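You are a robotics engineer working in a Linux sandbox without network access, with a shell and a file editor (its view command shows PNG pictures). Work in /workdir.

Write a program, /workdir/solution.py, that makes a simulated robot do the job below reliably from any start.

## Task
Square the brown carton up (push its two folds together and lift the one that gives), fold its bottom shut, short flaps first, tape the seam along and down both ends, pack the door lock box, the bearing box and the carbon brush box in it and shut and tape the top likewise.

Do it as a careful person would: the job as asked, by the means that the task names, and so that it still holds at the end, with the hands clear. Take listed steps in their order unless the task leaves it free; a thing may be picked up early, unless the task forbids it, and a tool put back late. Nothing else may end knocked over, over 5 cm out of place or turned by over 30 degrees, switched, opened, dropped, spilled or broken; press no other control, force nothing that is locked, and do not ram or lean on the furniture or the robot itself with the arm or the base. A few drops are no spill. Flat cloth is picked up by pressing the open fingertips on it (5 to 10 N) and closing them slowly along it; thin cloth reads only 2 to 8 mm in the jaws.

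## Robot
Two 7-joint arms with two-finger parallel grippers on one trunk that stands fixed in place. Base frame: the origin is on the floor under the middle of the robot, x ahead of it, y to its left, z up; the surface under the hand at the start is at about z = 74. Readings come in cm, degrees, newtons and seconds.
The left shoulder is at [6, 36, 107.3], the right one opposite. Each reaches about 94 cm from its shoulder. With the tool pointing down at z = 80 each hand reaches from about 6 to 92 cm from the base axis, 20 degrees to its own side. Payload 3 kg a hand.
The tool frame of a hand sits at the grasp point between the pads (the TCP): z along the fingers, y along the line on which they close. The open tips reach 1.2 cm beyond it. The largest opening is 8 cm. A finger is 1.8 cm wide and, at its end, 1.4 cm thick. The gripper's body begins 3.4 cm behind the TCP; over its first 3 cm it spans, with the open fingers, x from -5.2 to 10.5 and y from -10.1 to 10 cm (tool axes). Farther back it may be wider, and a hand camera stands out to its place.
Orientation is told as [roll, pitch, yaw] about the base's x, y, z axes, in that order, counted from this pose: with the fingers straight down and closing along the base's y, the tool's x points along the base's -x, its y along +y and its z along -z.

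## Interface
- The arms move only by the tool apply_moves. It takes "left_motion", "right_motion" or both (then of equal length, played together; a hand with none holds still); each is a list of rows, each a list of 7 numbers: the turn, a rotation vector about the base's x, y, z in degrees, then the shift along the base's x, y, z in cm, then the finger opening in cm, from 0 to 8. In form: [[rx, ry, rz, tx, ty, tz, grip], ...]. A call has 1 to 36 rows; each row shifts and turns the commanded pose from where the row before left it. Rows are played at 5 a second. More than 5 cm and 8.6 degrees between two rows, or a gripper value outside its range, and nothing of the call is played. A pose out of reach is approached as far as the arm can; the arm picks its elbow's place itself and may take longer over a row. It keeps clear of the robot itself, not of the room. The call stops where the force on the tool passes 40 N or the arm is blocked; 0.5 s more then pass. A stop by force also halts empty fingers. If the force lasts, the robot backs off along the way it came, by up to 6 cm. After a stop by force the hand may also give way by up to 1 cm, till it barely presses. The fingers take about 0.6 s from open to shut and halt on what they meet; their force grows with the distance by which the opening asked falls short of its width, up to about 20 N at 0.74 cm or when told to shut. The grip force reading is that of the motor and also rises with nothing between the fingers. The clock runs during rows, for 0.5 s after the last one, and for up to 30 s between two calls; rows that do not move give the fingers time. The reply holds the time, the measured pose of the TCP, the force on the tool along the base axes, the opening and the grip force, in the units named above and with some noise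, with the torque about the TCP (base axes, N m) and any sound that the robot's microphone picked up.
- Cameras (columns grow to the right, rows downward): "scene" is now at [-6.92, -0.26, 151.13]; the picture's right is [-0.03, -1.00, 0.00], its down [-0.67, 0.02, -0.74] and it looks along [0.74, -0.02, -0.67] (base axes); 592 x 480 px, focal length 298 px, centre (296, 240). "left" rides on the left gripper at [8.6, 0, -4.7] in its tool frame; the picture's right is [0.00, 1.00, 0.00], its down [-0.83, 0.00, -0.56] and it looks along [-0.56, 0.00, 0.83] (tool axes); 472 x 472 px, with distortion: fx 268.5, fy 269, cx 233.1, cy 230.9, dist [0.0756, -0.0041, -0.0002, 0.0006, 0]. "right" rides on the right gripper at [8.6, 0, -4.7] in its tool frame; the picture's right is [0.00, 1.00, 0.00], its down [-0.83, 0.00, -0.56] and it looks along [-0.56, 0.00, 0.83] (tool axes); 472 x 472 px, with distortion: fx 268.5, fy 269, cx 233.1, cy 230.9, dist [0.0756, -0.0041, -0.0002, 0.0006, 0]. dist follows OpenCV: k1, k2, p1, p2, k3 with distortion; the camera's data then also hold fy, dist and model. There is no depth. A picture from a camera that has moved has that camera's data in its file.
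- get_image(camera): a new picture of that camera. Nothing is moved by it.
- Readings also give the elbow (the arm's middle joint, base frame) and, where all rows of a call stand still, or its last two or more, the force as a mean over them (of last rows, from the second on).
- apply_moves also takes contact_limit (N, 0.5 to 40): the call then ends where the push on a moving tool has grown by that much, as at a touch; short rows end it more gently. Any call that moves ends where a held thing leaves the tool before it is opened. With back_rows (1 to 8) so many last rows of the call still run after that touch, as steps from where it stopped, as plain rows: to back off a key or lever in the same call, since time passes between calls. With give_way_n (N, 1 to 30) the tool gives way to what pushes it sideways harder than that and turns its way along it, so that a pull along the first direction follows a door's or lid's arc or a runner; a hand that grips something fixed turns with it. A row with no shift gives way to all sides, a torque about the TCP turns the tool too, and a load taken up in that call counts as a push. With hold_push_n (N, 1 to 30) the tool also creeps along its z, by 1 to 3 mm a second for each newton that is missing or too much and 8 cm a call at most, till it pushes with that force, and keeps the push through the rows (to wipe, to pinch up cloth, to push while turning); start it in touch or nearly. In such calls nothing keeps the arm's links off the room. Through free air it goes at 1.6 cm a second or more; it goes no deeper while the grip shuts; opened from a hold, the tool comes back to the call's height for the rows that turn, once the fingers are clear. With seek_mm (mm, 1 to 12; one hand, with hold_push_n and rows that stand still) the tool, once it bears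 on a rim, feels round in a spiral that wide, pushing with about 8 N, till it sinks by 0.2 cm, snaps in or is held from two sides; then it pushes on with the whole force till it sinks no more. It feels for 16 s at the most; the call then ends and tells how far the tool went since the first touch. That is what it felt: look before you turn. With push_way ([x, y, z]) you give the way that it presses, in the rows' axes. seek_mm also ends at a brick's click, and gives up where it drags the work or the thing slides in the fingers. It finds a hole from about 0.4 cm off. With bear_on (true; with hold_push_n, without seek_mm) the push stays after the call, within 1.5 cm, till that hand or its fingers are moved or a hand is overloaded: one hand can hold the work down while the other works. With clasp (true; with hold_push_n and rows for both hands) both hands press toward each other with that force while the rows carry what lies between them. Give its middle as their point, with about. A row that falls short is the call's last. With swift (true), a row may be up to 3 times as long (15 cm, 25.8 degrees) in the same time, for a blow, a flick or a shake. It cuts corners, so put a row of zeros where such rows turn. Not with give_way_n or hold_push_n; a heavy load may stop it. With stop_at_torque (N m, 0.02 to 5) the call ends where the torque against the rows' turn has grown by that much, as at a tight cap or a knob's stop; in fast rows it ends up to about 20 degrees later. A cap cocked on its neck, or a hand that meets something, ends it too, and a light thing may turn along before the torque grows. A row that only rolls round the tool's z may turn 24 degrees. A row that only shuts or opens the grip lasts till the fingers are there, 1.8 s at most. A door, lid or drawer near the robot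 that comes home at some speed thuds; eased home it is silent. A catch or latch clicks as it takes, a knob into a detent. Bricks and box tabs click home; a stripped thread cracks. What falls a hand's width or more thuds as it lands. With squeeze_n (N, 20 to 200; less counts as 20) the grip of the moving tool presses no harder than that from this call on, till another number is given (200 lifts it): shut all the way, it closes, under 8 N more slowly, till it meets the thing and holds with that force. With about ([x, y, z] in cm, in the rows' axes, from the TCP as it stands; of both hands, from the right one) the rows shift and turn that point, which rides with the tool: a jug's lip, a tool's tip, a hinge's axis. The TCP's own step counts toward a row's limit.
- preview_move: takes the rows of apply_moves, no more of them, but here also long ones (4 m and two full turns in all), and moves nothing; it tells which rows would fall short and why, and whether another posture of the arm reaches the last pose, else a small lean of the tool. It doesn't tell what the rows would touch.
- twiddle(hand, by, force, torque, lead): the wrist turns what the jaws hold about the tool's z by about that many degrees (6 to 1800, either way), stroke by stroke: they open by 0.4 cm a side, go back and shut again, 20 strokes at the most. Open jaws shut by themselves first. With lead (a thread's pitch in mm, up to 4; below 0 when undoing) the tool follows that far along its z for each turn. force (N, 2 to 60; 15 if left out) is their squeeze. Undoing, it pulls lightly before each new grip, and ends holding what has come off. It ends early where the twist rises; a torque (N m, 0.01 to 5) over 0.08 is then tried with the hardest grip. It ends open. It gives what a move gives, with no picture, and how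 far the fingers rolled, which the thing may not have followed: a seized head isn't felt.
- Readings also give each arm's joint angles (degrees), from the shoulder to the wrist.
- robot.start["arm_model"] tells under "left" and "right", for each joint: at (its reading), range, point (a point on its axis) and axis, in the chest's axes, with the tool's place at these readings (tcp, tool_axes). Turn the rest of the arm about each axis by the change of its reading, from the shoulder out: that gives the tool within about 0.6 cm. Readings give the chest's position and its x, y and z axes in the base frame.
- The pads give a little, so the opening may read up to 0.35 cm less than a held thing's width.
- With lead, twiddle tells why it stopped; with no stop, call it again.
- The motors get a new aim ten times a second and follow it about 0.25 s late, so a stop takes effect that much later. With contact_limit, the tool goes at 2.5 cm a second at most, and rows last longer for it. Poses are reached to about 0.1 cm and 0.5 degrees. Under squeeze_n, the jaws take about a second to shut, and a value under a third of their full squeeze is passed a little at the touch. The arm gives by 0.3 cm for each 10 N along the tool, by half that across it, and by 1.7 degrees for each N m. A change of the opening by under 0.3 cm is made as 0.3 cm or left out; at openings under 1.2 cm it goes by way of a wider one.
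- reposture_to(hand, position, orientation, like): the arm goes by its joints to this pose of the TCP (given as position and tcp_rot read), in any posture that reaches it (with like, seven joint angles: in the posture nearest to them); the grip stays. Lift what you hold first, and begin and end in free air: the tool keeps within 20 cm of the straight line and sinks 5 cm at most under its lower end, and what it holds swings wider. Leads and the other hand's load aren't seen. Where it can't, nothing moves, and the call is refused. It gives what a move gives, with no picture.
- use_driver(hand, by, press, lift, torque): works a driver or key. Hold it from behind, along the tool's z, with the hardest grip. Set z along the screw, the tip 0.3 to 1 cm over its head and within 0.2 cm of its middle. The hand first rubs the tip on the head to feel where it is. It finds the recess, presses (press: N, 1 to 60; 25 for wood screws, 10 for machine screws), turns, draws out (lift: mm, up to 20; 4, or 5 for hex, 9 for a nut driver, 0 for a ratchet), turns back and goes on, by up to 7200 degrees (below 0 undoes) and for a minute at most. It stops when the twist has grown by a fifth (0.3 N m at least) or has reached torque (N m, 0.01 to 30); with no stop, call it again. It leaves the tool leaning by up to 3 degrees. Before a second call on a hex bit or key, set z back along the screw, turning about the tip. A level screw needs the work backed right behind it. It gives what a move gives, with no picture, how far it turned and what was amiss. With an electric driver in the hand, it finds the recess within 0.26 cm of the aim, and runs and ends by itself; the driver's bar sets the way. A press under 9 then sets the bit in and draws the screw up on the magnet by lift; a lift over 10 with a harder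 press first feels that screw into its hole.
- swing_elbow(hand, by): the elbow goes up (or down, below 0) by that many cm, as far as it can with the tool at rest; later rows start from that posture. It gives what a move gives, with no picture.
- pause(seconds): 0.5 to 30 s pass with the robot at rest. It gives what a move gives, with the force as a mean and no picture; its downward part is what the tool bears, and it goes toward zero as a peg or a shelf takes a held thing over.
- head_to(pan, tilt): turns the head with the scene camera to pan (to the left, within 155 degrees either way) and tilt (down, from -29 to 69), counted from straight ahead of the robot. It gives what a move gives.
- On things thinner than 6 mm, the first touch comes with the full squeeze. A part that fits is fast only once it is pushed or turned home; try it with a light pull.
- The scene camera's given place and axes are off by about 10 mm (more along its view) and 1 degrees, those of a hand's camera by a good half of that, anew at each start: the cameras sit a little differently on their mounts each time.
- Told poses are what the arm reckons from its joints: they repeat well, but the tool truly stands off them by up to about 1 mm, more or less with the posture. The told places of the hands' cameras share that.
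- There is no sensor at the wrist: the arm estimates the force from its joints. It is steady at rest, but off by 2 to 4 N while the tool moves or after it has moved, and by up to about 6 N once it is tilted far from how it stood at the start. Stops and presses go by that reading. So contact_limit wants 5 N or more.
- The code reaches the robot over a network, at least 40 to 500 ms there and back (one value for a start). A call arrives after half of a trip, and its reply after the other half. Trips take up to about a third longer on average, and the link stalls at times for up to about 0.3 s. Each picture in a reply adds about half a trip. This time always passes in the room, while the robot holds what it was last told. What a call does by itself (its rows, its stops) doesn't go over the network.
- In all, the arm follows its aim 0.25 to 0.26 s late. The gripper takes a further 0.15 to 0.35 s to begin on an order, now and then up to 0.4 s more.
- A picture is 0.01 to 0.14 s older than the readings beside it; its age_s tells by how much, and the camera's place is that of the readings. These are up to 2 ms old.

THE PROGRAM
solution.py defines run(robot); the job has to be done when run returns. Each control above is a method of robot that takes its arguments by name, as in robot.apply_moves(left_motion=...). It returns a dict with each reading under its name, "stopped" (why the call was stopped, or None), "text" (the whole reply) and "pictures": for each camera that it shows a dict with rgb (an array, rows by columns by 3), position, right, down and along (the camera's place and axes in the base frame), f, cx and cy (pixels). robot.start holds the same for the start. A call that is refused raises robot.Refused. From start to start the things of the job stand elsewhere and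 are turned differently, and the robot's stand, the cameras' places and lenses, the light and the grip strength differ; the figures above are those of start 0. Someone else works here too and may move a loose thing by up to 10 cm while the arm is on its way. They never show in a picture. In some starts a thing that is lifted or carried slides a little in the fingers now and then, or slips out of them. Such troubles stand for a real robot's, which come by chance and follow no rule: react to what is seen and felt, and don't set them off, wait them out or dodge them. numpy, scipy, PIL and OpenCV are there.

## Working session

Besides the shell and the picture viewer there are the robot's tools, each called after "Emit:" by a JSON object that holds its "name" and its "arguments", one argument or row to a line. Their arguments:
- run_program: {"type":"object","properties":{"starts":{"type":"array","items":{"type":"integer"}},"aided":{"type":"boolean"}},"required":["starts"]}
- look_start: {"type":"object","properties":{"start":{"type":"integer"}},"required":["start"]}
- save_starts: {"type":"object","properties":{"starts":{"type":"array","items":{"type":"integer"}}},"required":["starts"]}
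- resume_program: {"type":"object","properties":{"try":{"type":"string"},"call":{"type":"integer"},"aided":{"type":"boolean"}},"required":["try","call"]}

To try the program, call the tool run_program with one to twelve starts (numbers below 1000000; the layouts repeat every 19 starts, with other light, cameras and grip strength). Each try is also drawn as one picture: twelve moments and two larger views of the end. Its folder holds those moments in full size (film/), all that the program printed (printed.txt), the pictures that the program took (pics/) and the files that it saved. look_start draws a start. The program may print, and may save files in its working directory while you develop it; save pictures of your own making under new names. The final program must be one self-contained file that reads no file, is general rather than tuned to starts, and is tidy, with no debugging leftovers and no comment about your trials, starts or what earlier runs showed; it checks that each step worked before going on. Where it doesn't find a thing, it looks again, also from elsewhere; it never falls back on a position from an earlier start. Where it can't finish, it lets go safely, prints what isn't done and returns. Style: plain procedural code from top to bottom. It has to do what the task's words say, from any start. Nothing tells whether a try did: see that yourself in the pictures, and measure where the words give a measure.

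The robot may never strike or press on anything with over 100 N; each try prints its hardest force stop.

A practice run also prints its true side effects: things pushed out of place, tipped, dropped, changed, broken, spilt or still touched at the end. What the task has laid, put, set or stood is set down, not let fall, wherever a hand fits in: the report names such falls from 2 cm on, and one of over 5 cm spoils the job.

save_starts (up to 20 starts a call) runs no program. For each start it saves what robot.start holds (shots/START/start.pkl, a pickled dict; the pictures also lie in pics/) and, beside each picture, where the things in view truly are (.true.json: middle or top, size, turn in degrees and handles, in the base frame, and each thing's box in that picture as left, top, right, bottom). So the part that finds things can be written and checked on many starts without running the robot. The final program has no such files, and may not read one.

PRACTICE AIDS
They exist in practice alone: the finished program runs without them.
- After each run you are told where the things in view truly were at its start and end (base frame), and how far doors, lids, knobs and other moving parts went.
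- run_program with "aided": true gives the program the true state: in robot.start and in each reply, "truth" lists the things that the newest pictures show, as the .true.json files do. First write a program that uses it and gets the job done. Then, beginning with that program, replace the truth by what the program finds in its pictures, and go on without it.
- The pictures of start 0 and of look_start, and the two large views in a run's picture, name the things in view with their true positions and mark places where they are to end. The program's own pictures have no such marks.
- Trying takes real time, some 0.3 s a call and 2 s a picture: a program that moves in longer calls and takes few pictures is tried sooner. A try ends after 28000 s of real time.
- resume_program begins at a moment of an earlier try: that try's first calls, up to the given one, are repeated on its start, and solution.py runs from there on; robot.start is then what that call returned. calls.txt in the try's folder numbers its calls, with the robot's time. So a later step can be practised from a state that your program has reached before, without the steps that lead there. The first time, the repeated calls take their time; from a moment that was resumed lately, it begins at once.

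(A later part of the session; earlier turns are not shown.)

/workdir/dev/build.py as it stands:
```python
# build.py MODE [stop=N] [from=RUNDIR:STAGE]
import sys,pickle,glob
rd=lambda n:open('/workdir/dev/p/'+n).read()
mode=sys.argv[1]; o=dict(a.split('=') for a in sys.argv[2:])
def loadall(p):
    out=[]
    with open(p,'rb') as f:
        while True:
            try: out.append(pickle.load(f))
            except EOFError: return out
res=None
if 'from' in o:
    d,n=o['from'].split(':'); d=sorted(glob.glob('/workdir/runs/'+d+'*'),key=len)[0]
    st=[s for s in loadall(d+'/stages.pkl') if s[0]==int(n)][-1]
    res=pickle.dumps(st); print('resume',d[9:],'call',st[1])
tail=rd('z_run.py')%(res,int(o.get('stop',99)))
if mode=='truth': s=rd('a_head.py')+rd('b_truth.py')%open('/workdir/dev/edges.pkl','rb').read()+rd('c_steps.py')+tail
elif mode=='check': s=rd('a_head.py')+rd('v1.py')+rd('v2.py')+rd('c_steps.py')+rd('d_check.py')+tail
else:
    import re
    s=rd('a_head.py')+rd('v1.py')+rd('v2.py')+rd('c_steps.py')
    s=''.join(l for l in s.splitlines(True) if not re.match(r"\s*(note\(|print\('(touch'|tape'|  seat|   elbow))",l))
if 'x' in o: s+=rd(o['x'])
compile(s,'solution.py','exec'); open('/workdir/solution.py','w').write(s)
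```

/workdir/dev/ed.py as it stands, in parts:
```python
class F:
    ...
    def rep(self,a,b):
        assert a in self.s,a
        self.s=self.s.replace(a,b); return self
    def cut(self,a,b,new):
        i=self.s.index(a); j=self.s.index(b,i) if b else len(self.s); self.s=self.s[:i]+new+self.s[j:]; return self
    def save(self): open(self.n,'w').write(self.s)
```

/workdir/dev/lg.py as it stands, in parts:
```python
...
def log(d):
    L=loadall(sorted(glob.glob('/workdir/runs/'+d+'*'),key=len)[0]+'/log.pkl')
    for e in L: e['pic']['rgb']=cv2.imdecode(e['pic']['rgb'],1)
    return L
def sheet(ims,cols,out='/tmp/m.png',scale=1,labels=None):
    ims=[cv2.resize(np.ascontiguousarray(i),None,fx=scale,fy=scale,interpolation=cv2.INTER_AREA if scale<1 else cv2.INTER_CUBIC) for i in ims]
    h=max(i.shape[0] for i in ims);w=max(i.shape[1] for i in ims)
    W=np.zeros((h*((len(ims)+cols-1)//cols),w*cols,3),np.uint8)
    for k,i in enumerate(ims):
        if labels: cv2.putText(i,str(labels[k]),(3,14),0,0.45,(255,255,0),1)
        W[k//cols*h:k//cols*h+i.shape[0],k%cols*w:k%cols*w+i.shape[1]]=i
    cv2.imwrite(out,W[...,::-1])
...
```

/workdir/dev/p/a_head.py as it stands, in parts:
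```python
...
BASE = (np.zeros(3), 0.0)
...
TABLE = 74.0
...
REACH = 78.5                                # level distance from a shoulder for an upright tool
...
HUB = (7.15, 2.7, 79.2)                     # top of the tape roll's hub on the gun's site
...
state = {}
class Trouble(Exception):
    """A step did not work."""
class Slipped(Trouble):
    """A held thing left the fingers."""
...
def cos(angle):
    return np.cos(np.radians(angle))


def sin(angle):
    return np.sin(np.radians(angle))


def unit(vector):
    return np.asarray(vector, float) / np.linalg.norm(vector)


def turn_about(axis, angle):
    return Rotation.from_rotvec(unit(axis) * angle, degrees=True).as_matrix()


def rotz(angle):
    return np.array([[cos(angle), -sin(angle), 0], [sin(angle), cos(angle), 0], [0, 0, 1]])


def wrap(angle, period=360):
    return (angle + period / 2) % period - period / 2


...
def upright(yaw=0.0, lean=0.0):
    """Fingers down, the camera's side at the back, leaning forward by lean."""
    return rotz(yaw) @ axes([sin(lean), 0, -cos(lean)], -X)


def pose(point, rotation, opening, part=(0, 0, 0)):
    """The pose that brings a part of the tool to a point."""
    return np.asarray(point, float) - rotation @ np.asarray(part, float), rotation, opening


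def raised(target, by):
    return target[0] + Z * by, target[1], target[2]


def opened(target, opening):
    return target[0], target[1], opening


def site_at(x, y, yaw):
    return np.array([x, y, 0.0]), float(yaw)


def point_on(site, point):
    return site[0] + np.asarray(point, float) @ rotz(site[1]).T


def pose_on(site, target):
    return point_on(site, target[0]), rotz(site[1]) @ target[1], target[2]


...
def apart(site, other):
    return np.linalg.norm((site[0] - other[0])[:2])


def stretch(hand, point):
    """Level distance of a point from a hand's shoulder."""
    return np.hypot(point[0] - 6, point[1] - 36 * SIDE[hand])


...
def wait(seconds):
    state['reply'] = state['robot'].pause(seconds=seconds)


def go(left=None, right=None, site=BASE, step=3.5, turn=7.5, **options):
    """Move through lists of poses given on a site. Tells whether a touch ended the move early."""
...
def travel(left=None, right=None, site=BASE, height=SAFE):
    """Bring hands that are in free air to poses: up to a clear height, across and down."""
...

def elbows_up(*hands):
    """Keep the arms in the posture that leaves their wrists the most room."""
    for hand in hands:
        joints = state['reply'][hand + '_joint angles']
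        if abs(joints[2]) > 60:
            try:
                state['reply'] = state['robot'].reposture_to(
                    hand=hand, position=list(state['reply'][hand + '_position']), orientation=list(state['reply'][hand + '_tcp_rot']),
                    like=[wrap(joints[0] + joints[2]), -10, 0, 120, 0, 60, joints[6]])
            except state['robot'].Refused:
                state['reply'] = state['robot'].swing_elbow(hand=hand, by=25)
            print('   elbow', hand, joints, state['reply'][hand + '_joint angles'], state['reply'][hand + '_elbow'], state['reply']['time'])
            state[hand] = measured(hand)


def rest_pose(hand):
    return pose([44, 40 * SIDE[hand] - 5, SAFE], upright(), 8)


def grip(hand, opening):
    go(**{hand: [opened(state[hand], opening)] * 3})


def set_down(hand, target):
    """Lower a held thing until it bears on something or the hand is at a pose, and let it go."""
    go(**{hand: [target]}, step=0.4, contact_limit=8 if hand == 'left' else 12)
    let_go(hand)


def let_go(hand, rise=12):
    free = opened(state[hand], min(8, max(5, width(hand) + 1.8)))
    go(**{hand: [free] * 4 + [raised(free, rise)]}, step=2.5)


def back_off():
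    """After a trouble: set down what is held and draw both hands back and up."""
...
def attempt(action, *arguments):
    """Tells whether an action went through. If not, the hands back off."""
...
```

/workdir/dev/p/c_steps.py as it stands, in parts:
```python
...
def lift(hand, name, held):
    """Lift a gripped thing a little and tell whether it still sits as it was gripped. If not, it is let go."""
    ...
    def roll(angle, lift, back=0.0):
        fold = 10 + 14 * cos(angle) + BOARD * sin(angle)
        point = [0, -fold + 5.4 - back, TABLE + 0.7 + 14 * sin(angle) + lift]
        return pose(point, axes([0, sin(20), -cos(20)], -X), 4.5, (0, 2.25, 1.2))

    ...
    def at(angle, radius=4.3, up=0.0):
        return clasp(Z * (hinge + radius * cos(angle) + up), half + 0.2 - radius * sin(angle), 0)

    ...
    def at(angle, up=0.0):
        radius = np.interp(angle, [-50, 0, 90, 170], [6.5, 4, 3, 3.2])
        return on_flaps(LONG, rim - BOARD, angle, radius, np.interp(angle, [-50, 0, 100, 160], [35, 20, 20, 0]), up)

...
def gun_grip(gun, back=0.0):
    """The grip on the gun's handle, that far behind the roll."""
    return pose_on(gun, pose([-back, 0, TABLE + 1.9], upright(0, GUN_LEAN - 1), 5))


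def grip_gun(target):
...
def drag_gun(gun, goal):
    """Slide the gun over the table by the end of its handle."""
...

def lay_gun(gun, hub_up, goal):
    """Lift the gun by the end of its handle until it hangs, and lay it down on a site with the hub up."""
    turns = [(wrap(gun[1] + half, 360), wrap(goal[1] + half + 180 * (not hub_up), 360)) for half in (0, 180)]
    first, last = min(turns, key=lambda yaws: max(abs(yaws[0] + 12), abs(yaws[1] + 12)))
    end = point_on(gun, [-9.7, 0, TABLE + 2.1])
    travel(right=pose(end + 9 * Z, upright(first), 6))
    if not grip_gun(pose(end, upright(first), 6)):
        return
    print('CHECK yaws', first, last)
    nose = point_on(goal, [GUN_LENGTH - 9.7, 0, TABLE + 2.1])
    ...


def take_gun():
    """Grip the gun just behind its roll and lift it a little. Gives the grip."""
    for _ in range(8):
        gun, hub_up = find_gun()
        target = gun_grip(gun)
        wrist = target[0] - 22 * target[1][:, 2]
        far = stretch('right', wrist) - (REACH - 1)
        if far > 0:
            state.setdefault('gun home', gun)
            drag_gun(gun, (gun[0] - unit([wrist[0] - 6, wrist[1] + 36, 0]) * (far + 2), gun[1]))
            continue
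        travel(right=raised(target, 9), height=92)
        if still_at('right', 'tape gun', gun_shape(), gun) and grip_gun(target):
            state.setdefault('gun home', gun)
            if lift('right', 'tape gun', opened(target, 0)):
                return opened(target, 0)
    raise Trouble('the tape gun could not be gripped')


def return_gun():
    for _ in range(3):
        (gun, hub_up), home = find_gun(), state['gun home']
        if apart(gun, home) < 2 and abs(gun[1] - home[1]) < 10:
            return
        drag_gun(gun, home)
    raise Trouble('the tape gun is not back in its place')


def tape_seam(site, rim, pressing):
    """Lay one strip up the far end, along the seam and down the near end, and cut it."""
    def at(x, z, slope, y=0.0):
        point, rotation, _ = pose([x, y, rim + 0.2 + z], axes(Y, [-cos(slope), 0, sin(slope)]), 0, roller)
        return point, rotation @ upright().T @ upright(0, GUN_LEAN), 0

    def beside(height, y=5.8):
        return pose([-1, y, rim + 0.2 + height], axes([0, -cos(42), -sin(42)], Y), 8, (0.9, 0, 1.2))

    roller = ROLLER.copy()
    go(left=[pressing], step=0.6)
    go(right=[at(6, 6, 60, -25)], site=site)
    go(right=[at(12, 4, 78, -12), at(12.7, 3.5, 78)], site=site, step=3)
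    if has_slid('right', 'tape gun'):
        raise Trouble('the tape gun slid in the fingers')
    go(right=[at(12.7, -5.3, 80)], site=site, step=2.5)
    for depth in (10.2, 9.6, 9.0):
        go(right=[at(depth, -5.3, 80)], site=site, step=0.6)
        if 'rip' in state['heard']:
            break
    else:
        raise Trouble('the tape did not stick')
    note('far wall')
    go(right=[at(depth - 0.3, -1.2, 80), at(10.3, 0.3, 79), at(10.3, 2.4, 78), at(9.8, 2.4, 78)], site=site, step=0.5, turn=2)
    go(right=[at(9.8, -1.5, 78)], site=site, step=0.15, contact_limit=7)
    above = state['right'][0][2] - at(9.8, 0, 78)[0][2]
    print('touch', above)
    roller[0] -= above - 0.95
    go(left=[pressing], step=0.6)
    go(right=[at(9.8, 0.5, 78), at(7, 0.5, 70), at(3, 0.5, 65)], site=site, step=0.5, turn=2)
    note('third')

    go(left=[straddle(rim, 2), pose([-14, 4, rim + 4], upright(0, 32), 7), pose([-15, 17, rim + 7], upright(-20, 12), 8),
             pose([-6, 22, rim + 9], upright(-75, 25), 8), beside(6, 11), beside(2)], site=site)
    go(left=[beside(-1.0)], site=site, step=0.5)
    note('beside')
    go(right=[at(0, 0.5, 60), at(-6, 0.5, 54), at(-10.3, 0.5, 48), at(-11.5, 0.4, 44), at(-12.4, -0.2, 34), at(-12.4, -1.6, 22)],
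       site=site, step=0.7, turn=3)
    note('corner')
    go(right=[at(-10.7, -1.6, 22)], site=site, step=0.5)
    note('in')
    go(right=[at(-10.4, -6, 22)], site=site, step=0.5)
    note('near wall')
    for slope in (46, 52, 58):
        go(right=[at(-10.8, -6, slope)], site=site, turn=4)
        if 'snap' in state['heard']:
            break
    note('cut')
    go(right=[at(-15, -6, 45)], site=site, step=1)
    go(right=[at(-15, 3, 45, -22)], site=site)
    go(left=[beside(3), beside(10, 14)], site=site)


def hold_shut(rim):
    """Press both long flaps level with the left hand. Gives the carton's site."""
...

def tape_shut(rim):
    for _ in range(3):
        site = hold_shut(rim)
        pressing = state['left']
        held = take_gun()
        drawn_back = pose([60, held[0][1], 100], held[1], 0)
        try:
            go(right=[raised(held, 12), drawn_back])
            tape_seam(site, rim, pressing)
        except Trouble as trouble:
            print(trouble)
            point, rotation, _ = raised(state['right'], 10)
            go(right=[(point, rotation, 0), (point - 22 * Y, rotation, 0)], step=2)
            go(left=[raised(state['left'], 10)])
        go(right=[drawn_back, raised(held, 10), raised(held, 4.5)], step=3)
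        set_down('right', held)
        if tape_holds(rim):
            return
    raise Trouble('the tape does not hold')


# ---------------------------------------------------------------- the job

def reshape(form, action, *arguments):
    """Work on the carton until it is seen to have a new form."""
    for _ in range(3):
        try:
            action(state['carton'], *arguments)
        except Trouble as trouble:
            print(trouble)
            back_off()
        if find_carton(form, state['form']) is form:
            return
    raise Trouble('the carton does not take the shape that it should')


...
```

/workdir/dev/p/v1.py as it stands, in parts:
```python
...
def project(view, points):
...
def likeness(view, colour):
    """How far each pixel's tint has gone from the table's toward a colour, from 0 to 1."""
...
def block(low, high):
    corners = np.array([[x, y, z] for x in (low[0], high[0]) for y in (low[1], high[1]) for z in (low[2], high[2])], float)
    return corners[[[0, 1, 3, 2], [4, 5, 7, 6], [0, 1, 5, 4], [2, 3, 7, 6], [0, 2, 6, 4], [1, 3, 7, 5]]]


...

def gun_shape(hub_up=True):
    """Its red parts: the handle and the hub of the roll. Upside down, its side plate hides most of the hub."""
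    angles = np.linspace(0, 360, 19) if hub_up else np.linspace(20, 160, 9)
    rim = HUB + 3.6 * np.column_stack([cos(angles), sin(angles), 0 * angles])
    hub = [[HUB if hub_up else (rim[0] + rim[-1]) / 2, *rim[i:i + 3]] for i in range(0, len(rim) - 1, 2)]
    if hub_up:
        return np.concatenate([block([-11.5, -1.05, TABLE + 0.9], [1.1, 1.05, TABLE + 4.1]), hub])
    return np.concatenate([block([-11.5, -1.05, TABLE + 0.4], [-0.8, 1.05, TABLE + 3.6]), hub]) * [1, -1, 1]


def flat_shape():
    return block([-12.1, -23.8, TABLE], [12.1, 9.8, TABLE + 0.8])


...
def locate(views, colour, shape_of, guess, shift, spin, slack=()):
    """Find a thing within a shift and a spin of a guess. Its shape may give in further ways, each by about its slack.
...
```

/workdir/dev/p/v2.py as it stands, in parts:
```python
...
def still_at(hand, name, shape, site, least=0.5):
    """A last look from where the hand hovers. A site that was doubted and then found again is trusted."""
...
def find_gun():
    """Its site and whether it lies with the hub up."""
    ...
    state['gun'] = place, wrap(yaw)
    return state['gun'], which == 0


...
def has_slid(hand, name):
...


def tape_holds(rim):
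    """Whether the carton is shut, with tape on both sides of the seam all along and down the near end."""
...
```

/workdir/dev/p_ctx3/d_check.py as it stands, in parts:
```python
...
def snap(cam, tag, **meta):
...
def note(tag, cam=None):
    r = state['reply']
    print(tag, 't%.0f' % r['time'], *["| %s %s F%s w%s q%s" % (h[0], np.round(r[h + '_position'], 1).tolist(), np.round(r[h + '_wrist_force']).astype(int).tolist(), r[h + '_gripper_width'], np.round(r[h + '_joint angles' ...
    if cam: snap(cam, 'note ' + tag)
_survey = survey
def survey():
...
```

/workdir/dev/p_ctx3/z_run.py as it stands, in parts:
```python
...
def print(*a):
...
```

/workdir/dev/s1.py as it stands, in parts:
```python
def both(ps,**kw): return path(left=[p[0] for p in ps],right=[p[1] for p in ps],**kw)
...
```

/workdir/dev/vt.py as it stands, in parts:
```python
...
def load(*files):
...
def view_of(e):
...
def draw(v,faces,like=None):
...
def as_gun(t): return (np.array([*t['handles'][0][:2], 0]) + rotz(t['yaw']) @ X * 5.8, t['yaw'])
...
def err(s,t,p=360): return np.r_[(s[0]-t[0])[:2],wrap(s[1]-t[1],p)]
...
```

```bash
cd /workdir/dev; python - <<'E'
from ed import F
F('a_head.py').rep('''def grip(hand, opening):
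    go(**{hand: [opened(state[hand], opening)] * 3})''','''def grip(hand, opening, squeeze=200):
    go(**{hand: [opened(state[hand], opening)] * 3}, squeeze_n=squeeze)''').save()
c=F('c_steps.py')
c.cut('def lay_gun(','def tape_seam','''def lay_gun(gun, hub_up, goal):
    """Let the gun hang by the end of its handle, swing it forward and lay it on a site with the hub up."""
    def lowered(angle, lean):
        point = point_on(goal, [18.5 - 28 * cos(angle), 0, TABLE + 2.1 + 28 * sin(angle)])
        return pose(point, rotz(goal[1]) @ turn_about(Y, -lean) @ upright(last - goal[1]), 0)

    yaws = [(wrap(gun[1] + half), wrap(goal[1] + half + 180 * (not hub_up))) for half in (0, 180)]
    first, last = min(yaws, key=lambda pair: np.abs(np.add(pair, 12)).max())
    end = pose(point_on(gun, [-9.5, 0, TABLE + 2.1]), upright(first), 6)
    travel(right=raised(end, 9))
    if grip_gun(end):
        state['gun'] = goal
        top = np.array([state['spot'][0][0] + 2, goal[0][1] + 4, TABLE + 33])
        grip('right', 0, 22)
        go(right=[pose(top, upright(first), 0)], step=1.2)
        note('hanging', 'scene')
        grip('right', 0)
        go(right=[pose(top, upright(yaw), 0) for yaw in np.linspace(first, last, 4)], turn=5)
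        note('turned', 'scene')
        go(right=[raised(lowered(50, 50), 9), lowered(50, 50)], step=1.5, turn=4)
        note('swung', 'scene')
        go(right=[lowered(angle, angle) for angle in range(40, -1, -10)], step=1, turn=3)
        note('laid', 'scene')
        let_go('right')


def take_gun():
    """Grip the gun just behind its roll and lift it a little. Gives the grip."""
    for _ in range(8):
        gun, hub_up = find_gun()
        target = gun_grip(gun)
        wrist = target[0] - 22 * target[1][:, 2]
        far = stretch('right', wrist) - (REACH - 1)
        if not hub_up:
            raise Trouble('the tape gun lies upside down')
        if far > 0:
            state.setdefault('gun home', gun)
            drag_gun(gun, (gun[0] - unit([wrist[0] - 6, wrist[1] + 36, 0]) * (far + 2), gun[1]))
            continue
        travel(right=raised(target, 9), height=92)
        if still_at('right', 'tape gun', gun_shape(), gun) and grip_gun(target):
            state.setdefault('gun home', gun)
            if lift('right', 'tape gun', opened(target, 0)):
                return opened(target, 0)
    raise Trouble('the tape gun could not be gripped')


def return_gun():
    """Bring the gun back to its place, however it lies."""
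    home = state.setdefault('gun home', state['gun'])
    for _ in range(8):
        gun, hub_up = find_gun()
        end, askew = point_on(gun, [-9.5, 0, 0]), abs(gun[1] - home[1])
        if hub_up and apart(gun, home) < 2 and askew < 10:
            return
        if stretch('right', end) > REACH + 2 * (askew < 50) or end[1] > state['carton'][0][1] - 22:
            attempt(push_gun, gun, hub_up, np.array([state['spot'][0][0] + 4, home[0][1] + 5, 0]))
        elif hub_up and askew < 50:
            attempt(drag_gun, gun, home)
        else:
            attempt(lay_gun, gun, hub_up, home)
    raise Trouble('the tape gun is not back in its place')


''')
c.cut("    go(right=[at(12, 4, 78, -12)","    go(right=[at(9.8, -1.5, 78)]",'''    go(right=[at(12, 4, 80, -12), at(12.5, 3.5, 84)], site=site, step=3)
    if has_slid('right', 'tape gun'):
        raise Trouble('the tape gun slid in the fingers')
    for depth in (10.2, 9.5):
        go(right=[at(12.5, -4.8, 86)], site=site, step=2.5)
        go(right=[at(depth, -4.8, 86), at(depth, -3.3, 86)], site=site, step=0.5)
        if 'rip' in state['heard']:
            break
    else:
        raise Trouble('the tape did not stick')
    note('far wall')
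    go(right=[at(depth - 0.3, -1.2, 83), at(10.3, 0.3, 80), at(10.3, 2.4, 78), at(9.8, 2.4, 78)], site=site, step=0.5, turn=2)
''')
c.rep("at(-10.4, -6, 22)","at(-10.4, -4.5, 22)").rep("at(-10.8, -6, slope)","at(-10.8, -4.5, slope)").rep("at(-15, -6, 45)","at(-15, -4.5, 45)")
c.cut("def tape_shut(rim):","# ---------------------------------------------------------------- the job",'''def use_gun(rim):
    """Hold the flaps shut, fetch the gun, tape the seam and set the gun down again."""
    site = hold_shut(rim)
    pressing = state['left']
    held = take_gun()
    drawn_back = pose([min(held[0][0], site[0][0] + 2), held[0][1], TABLE + 9], held[1], 0)
    try:
        go(right=[drawn_back], step=2.5)
        tape_seam(site, rim, pressing)
    except Slipped:
        state['gun'] = site_at(max(state['right'][0][0], site[0][0]), state['right'][0][1], 0)
        raise
    except Trouble as trouble:
        print(trouble)
        point, rotation, _ = raised(state['right'], 10)
        go(right=[(point, rotation, 0), (point - 22 * Y, rotation, 0)], step=2)
        go(left=[raised(state['left'], 10)])
        travel(left=rest_pose('left'))
    go(right=[drawn_back, raised(held, 4.5)], step=3)
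    set_down('right', held)


def tape_shut(rim):
    for _ in range(5):
        if not attempt(use_gun, rim):
            travel(left=rest_pose('left'))
            return_gun()
        if tape_holds(rim):
            return
    raise Trouble('the tape does not hold')


''')
c.rep('''        try:
            action(state['carton'], *arguments)
        except Trouble as trouble:
            print(trouble)
            back_off()
''','''        attempt(action, state['carton'], *arguments)
''').save()
s=open('p/d_check.py').read()
s=s.replace("    if cam: snap(cam, 'note ' + tag)","    if cam:\n        snap(cam, 'note ' + tag); g = state['T'].get('red tape gun'); print('   gun', g and (g['centre'], g['yaw'], g['tilt'], g['foot_top_z'], g['handles']))")
open('p/d_check.py','w').write(s)
E
cat > p/x2.py <<'E'

def experiment():
    survey()
    travel(left=rest_pose('left'))
    state['reply'] = state['robot'].head_to(pan=-32, tilt=36)
    gun, up = find_gun(); state['gun home'] = gun
    state['carton'] = state['spot']
    lay_gun(gun, False, gun)
    print('CHECK', find_gun())
    return_gun()
    print('CHECK', find_gun())
STEPS = (('x', experiment, ()),)
E
python build.py check x=x2.py
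```

```text
(no output)
```

Emit:
{"name": "run_program", "arguments": {
  "starts": [102],
  "aided": true
}}

```text
start 102: the program ran to its end; ended at 156 s after 71 calls; force stops 0; side effects: none; picture: runs/046_start102/film.png
truly, at the start (base frame, cm): brown carton middle [66.0, -12.8, 74.2], turned -80.0 degrees; door lock box middle [64.7, 18.5, 76.0], turned 158.0 degrees; brown carton inside top [61.6, -13.6, 81.3], turned -80.0 degrees; bearing box middle [83.3, 24.3, 75.0], turned -155.0 degrees; carbon brush box middle [83.4, 8.0, 75.3], turned 49.0 degrees; brown carton back bottom flap middle [59.9, -28.1, 75.1], turned to 0.0 degrees (shut 90.0, open 0.0); brown carton front bottom flap middle [57.5, -14.3, 74.2], turned to 0.0 degrees (shut 90.0, open 0.0); brown carton left bottom flap middle [57.4, -11.3, 74.8], turned to 0.0 degrees (shut 90.0, open 0.0); brown carton back wall middle [68.4, -26.6, 75.1], turned to 178.0 degrees (shut 90.0, open 0.0); brown carton left wall middle [65.5, -9.8, 74.8], turned to 2.0 degrees (shut 90.0, open 0.0); brown carton back top flap middle [76.9, -25.1, 75.1], turned to 0.0 degrees (shut 90.0, open 0.0); brown carton front top flap middle [74.5, -11.3, 74.2], turned to 0.0 degrees (shut 90.0, open 0.0); brown carton left top flap middle [73.6, -8.4, 74.8], turned to 0.0 degrees (shut 90.0, open 0.0)
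truly, at the end (base frame, cm): brown carton middle [66.0, -12.8, 74.2], turned -80.0 degrees; door lock box middle [64.7, 18.5, 76.0], turned 158.0 degrees; brown carton inside top [61.6, -13.6, 81.3], turned -80.0 degrees; bearing box middle [83.3, 24.3, 75.0], turned -155.0 degrees; carbon brush box middle [83.4, 8.0, 75.3], turned 49.0 degrees; brown carton right bottom flap middle [60.8, -31.0, 74.4], turned to -0.0 degrees (shut 90.0, open 0.0); brown carton back bottom flap middle [59.9, -28.1, 75.1], turned to 0.0 degrees (shut 90.0, open 0.0); brown carton back wall middle [68.4, -26.6, 75.1], turned to 178.0 degrees (shut 90.0, open 0.0)
truly, parts that move: brown carton back bottom flap turns from 90 (shut) to 0 (open) degrees: 0 at the start, 0 to 0 on the way, 0 at the end; brown carton front bottom flap turns from 90 (shut) to 0 (open) degrees: 0 at the start, 0 to 0 on the way, 0 at the end; brown carton left bottom flap turns from 90 (shut) to 0 (open) degrees: 0 at the start, 0 to 0 on the way, 0 at the end; brown carton back wall turns from 90 (shut) to 0 (open) degrees: 178 at the start, 178 to 178 on the way, 178 at the end; brown carton left wall turns from 90 (shut) to 0 (open) degrees: 2 at the start, 2 to 2 on the way, 2 at the end; brown carton back top flap turns from 90 (shut) to 0 (open) degrees: 0 at the start, 0 to 0 on the way, 0 at the end; brown carton front top flap turns from 90 (shut) to 0 (open) degrees: 0 at the start, 0 to 0 on the way, 0 at the end; brown carton left top flap turns from 90 (shut) to 0 (open) degrees: 0 at the start, 0 to 0 on the way, 0 at the end
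CHECK ((array([ 78.95581681, -58.43096934,   0.        ]), 21.91774317934241), False)
CHECK ((array([ 78.6626623 , -58.46299977,   0.        ]), 22.278302119464172), True)
ALL DONE 155.6
```

```bash
cd /workdir; d=$(ls -d runs/046*); grep -v "^      c" $d/debug.txt | sed -E 's/\| l [^|]*\|/|/' | cut -c1-190 | tail -n 45
```

```text
# 0 x call 0 t 0.0
spot (array([64., -6.,  0.]), 0.0) 51.5 39.25 {'door lock box': ((array([64.67175667, 18.4741985 ,  0.        ]), -22.73928600995789), (9.2, 5.2, 4.0)), 'bearing box': ((array([83.29115566, 
       -0.21517207]), 'right': array([-0.44176008, -0.84084299,  0.59678383, -0.13147548,  0.3978495 ,
       -0.10581415])}
  see find tape gun [ 78.5 -58.6] 22.5 share 0.86 [] moved [-0.3 -0.1] ERR [-0.27 -0.04] -0.5 
  see find tape gun [ 78.5 -58.8] 23.1 share 0.63 [] moved [-0.3 -0.3] ERR [-0.28 -0.22] 0.1 
hanging t45 | r [65.9, -54.6, 106.8] F[1, -1, -6] w2.2 q[-16, 14, -2, 100, 1, 66, -40] 
   gun ([70.3, -50.8, 94.6], 23.0, 68, [79.3, 110.0], [[67.8, -53.8, 103.3]])
turned t55 | r [66.0, -54.6, 106.9] F[0, -1, -3] w2.2 q[43, 35, -74, 99, 34, 73, 118] 
   gun ([61.6, -58.4, 94.7], -157.0, 68, [79.3, 110.1], [[64.1, -55.4, 103.4]])
swung t59 | r [78.9, -58.3, 97.7] F[0, 0, 4] w2.2 q[13, 41, -43, 95, 96, 51, 77] 
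   gun ([87.0, -56.8, 87.0], 23.0, 130, [73.3, 100.8], [[80.8, -57.5, 94.2]])
laid t65 | r [69.7, -62.2, 76.3] F[1, 0, 7] w2.2 q[18, 67, -51, 88, 60, 55, 106] 
   gun ([83.1, -58.7, 76.7], 22.0, 176, [72.8, 80.7], [[73.8, -60.6, 76.1]])
  see find tape gun [ 78.9 -58.8] 17.3 share 0.36 [] moved [ 0.4 -0.3] ERR [-0.31 -0.41] -4.7 
  see find tape gun [ 78.8 -58.4] 20.7 share 0.56 [] moved [0.3 0.1] ERR [-0.39 -0.02] -1.3 
  see find tape gun [ 78.9 -58.7] 18.1 share 0.44 [] moved [ 0.1 -0.3] ERR [-0.32 -0.29] -3.9 
  see find tape gun [ 78.8 -58.5] 20.7 share 0.64 [] moved [ 0. -0.] ERR [-0.37 -0.06] -1.3 
  see find tape gun [ 79.2 -58.8] 15.9 share 0.38 [] moved [ 0.4 -0.3] ERR [ 0.01 -0.41] -6.1 
  see find tape gun [ 79.1 -58.6] 20.2 share 0.55 [] moved [ 0.3 -0.1] ERR [-0.08 -0.2 ] -1.8 
  see find tape gun [ 78.9 -58.4] 22.3 share 0.66 [] moved [-0.2  0.2] ERR [-0.31  0.04] 0.3 
  see find tape gun [ 79.  -58.4] 21.9 share 0.91 [] moved [-0.1  0.2] ERR [-0.22 -0.  ] -0.1 
CHECK ((array([ 78.95581681, -58.43096934,   0.        ]), 21.91774317934241), False)
  see find tape gun [ 78.9 -58.7] 18.2 share 0.34 [] moved [-0.1 -0.2] ERR [-0.31 -0.24] -3.8 
  see find tape gun [ 78.8 -58.5] 20.6 share 0.58 [] moved [-0.2 -0.1] ERR [-0.38 -0.06] -1.4 
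  see find tape gun [ 78.9 -58.7] 18.3 share 0.42 [] moved [ 0.1 -0.2] ERR [-0.28 -0.3 ] -3.7 
  see find tape gun [ 78.8 -58.5] 20.8 share 0.64 [] moved [ 0. -0.] ERR [-0.36 -0.07] -1.2 
  see find tape gun [ 79.3 -58.8] 15.8 share 0.41 [] moved [ 0.4 -0.3] ERR [ 0.08 -0.41] -6.2 
  see find tape gun [ 79.1 -58.6] 20.6 share 0.57 [] moved [ 0.3 -0.1] ERR [-0.05 -0.17] -1.4 
  see find tape gun [ 79.  -58.4] 22.0 share 0.68 [] moved [-0.2  0.2] ERR [-0.21  0.02] 0.0 
  see find tape gun [ 79.  -58.4] 21.9 share 0.94 [] moved [-0.1  0.2] ERR [-0.14  0.  ] -0.1 
hanging t121 | r [65.9, -54.6, 106.8] F[-1, -2, -4] w2.2 q[25, 20, -48, 100, 16, 67, -49] 
   gun ([71.0, -54.4, 94.4], 22.0, 112, [79.0, 109.7], [[67.0, -54.1, 103.0]])
turned t130 | r [65.9, -54.7, 106.9] F[-1, 0, -3] w2.2 q[44, 38, -77, 98, 38, 75, 116] 
   gun ([60.8, -55.0, 94.4], -157.0, 112, [79.1, 109.8], [[64.8, -55.2, 103.1]])
swung t135 | r [78.9, -58.6, 97.9] F[1, 0, 6] w2.2 q[15, 42, -46, 95, 98, 52, 76] 
   gun ([85.9, -54.0, 87.4], 21.0, 53, [73.3, 101.5], [[81.4, -57.6, 94.9]])
laid t141 | r [69.7, -62.2, 76.5] F[0, -3, 6] w2.2 q[19, 69, -54, 87, 63, 58, 105] 
   gun ([81.7, -55.4, 76.9], 22.0, 0, [74.0, 79.8], [[73.7, -60.6, 76.9]])
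  see find tape gun [ 78.7 -58.4] 22.2 share 0.86 [] moved [0.2 0.1] ERR [-0.31 -0.01] 0.2 
  see find tape gun [ 78.6 -58.5] 23.4 share 0.67 [] moved [0.2 0. ] ERR [-0.34 -0.12] 1.4 
  see find tape gun [ 78.7 -58.5] 22.3 share 0.86 [] moved [-0. -0.] ERR [-0.32 -0.04] 0.3 
  see find tape gun [ 80.6 -57.7] 23.3 share 0.66 [] moved [2.  0.7] ERR [1.66 0.69] 1.3 
CHECK ((array([ 78.6626623 , -58.46299977,   0.        ]), 22.278302119464172), True)
ALL DONE 155.6
```

```bash
cd /workdir/dev; cat > t15.py <<'E'
import vt,sys; from vt import *
vt.load('a_head.py','v1.py'); globals().update(vars(vt))
ims=[]
E=[e for e in log('046') if 'find_gun' in e['tag']][1:5]+[e for e in log('040_start60') if 'find_gun' in e['tag']][1:5]
for e in E:
    state.update(e['state']); v=view_of(e); t=e['truth'].get('red tape gun') or t; g=as_gun(t)
    r=[locate([v],'tape gun',lambda:gun_shape(u),g,6,180) for u in (True,False)]
    print([round(x[1],2) for x in r],np.round(err(r[1][0],g),1))
    f=point_on(r[1][0],gun_shape(False)); c=(project(v,f.mean(axis=(0,1)))*2).astype(int)
    for like in (None,likeness(v,'tape gun')):
        im=np.pad(draw(v,f,like),((200,200),(200,200),(0,0))); ims.append(im[c[1]+50:c[1]+350,c[0]+50:c[0]+350])
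sheet(ims,4,out='/tmp/a.png')
E
python t15.py
```

```text
[np.float64(0.36), np.float64(0.55)] [-0.4 -0.  -1.3]
[np.float64(0.44), np.float64(0.64)] [-0.4 -0.1 -1.3]
[np.float64(0.39), np.float64(0.55)] [-0.1 -0.2 -1.8]
[np.float64(0.67), np.float64(0.93)] [-0.2 -0.   0. ]
[np.float64(0.22), np.float64(0.28)] [ 0.5  0.1 -0.3]
[np.float64(0.25), np.float64(0.45)] [ 0.2 -0.  -0. ]
[np.float64(0.27), np.float64(0.6)] [ 0.4  0.1 -0.1]
[np.float64(0.45), np.float64(0.43)] [ 0.4 -0.  -0.5]
```

View /tmp/a.png

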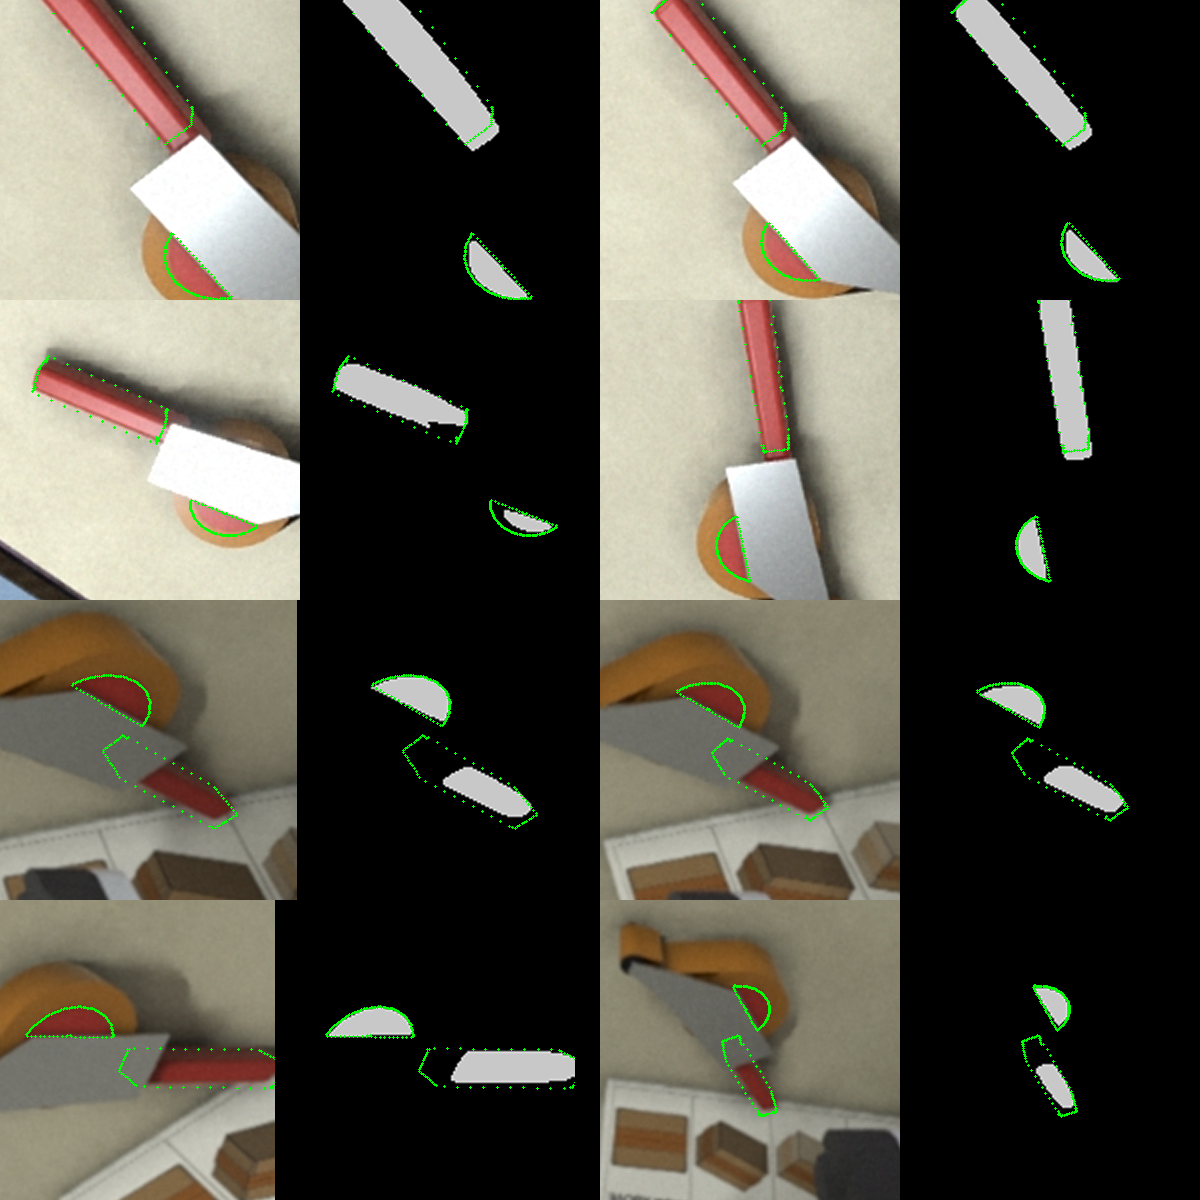

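```bash
cd /workdir/dev; cat > t15.py <<'E'
import vt,sys; from vt import *
vt.load('a_head.py','v1.py'); globals().update(vars(vt))
A=[e for e in log('046') if 'find_gun' in e['tag']]; B=[e for e in log('040_start60') if 'find_gun' in e['tag']]
E=A[1:5]+B[1:5]+[A[0],B[0]]
def shape(front,lo,hi,a0):
    angles=np.linspace(a0,180-a0,9); rim = HUB + 3.5 * np.column_stack([cos(angles), sin(angles), 0 * angles])
    hub = [[(rim[0] + rim[-1]) / 2, *rim[i:i + 3]] for i in range(0, len(rim) - 1, 2)]
    return np.concatenate([block([-11.3, -1.0, TABLE + lo], [front, 1.0, TABLE + hi]), hub]) * [1, -1, 1]
V=[]
for e in E:
    state.update(e['state']); t=e['truth'].get('red tape gun') or t; V.append((e,view_of(e),as_gun(t)))
for par in (None,(-0.8,1.6,3.3,22),(-2.5,1.6,3.3,22),(-2.5,2.0,3.2,25),(-3.5,1.3,3.2,25),(-1.5,1.3,3.2,25)):
    out=[]
    for e,v,g in V:
        state.update(e['state']); s=gun_shape() if par is None else shape(*par)
        r=locate([v],'tape gun',lambda:s,g,4,180); out.append('%.2f/%.1f'%(r[1],np.linalg.norm(err(r[0],g)[:2])))
    print(par,*out)
E
python t15.py
```

```text
None 0.36/0.5 0.44/0.4 0.39/0.4 0.67/0.3 0.21/3.0 0.27/5.7 0.27/0.7 0.45/5.4 0.86/0.3 0.79/0.1
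(-0.8, 1.6, 3.3, 22) 0.83/0.6 0.89/0.5 0.78/0.3 0.89/0.5 0.68/0.4 0.68/0.3 0.77/0.5 0.49/0.4 0.65/0.6 0.52/2.4
(-2.5, 1.6, 3.3, 22) 0.82/0.6 0.87/0.5 0.74/0.4 0.82/0.5 0.70/0.4 0.77/0.3 0.95/0.6 0.53/0.6 0.50/3.7 0.48/4.1
(-2.5, 2.0, 3.2, 25) 0.87/0.6 0.89/0.6 0.75/0.4 0.90/0.6 0.75/0.5 0.80/0.4 0.97/0.5 0.56/0.9 0.34/3.8 0.58/0.7
(-3.5, 1.3, 3.2, 25) 0.80/0.6 0.86/0.6 0.76/0.3 0.91/0.5 0.74/0.5 0.77/0.3 0.91/0.3 0.61/0.8 0.70/0.6 0.67/0.4
(-1.5, 1.3, 3.2, 25) 0.82/0.6 0.88/0.6 0.74/0.3 0.94/0.5 0.67/0.5 0.73/0.3 0.80/0.5 0.50/3.4 0.71/0.6 0.67/0.4
```

```bash
cd /workdir/dev; python - <<'E'
from ed import F
F('v1.py').cut('def gun_shape(hub_up','def flat_shape','''def gun_shape(hub_up=True):
    """Its red parts: the handle and the hub of the roll. Upside down, its side plate hides much of both."""
    angles = np.linspace(0, 360, 19) if hub_up else np.linspace(25, 155, 9)
    rim = HUB + 3.6 * np.column_stack([cos(angles), sin(angles), 0 * angles])
    hub = [[HUB if hub_up else (rim[0] + rim[-1]) / 2, *rim[i:i + 3]] for i in range(0, len(rim) - 1, 2)]
    if hub_up:
        return np.concatenate([block([-11.5, -1.05, TABLE + 0.9], [1.1, 1.05, TABLE + 4.1]), hub])
    return np.concatenate([block([-11.5, -1.05, TABLE + 2], [-2.5, 1.05, TABLE + 3.2]), hub]) * [1, -1, 1]


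''').save()
F('a_head.py').rep("def elbows_up(*hands):","def elbows_up(*hands, allowed=60):").rep("abs(joints[2]) > 60","abs(joints[2]) > allowed").save()
F('c_steps.py').rep("""        note('laid', 'scene')
        let_go('right')
""","""        note('laid', 'scene')
        let_go('right')
        travel(right=rest_pose('right'))
        elbows_up('right', allowed=25)
""").save()
E
cat > p/x3.py <<'E'

import random as _rnd
_go, _use_gun, _tape_shut = go, use_gun, tape_shut
_D = {'n': 0, 'at': None, 'tries': 0}
def tape_shut(rim):
    _D['tries'] = 0; _tape_shut(rim)
def use_gun(rim):
    _D['tries'] += 1
    _D.update(n=0, at=_rnd.SystemRandom().choice([1, 2, 2, 3, 3, 99]) if _D['tries'] == 1 else None)
    try: _use_gun(rim)
    finally: _D['at'] = None
def go(left=None, right=None, site=BASE, **kw):
    who = inspect.stack()[1].function
    if _D['at'] and right and who in ('use_gun', 'tape_seam'):
        _D['n'] += 1
        if _D['n'] == _D['at'] or (_D['at'] == 99 and who == 'use_gun' and _D['n'] > 3):
            f = _rnd.SystemRandom().uniform(0.55, 1) if _D['at'] == 99 else _rnd.SystemRandom().uniform(0.1, 1)
            a, b = state['right'], pose_on(site, right[0])
            R = Rotation.from_rotvec(Rotation.from_matrix(b[1] @ a[1].T).as_rotvec() * f).as_matrix() @ a[1]
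            p = a[0] + (b[0] - a[0]) * f
            _go(right=[(p, R, 0), (p, R, 4), (p, R, 4), (p, R, 4), (p, R, 4)], **kw)
            wait(1.5); snap('scene', 'dropped'); g = state['T'].get('red tape gun')
            print('CHECK drop', _D['at'], round(f, 2), np.round(p), g and (g['centre'], g['yaw'], g['tilt']))
            _D['at'] = None
            raise Slipped('the gun was dropped')
    return _go(left, right, site, **kw)
STEPS = tuple((n, tape_shut if f is _tape_shut else f, a) for n, f, a in STEPS)
E
python build.py check x=x3.py
```

```text
(no output)
```

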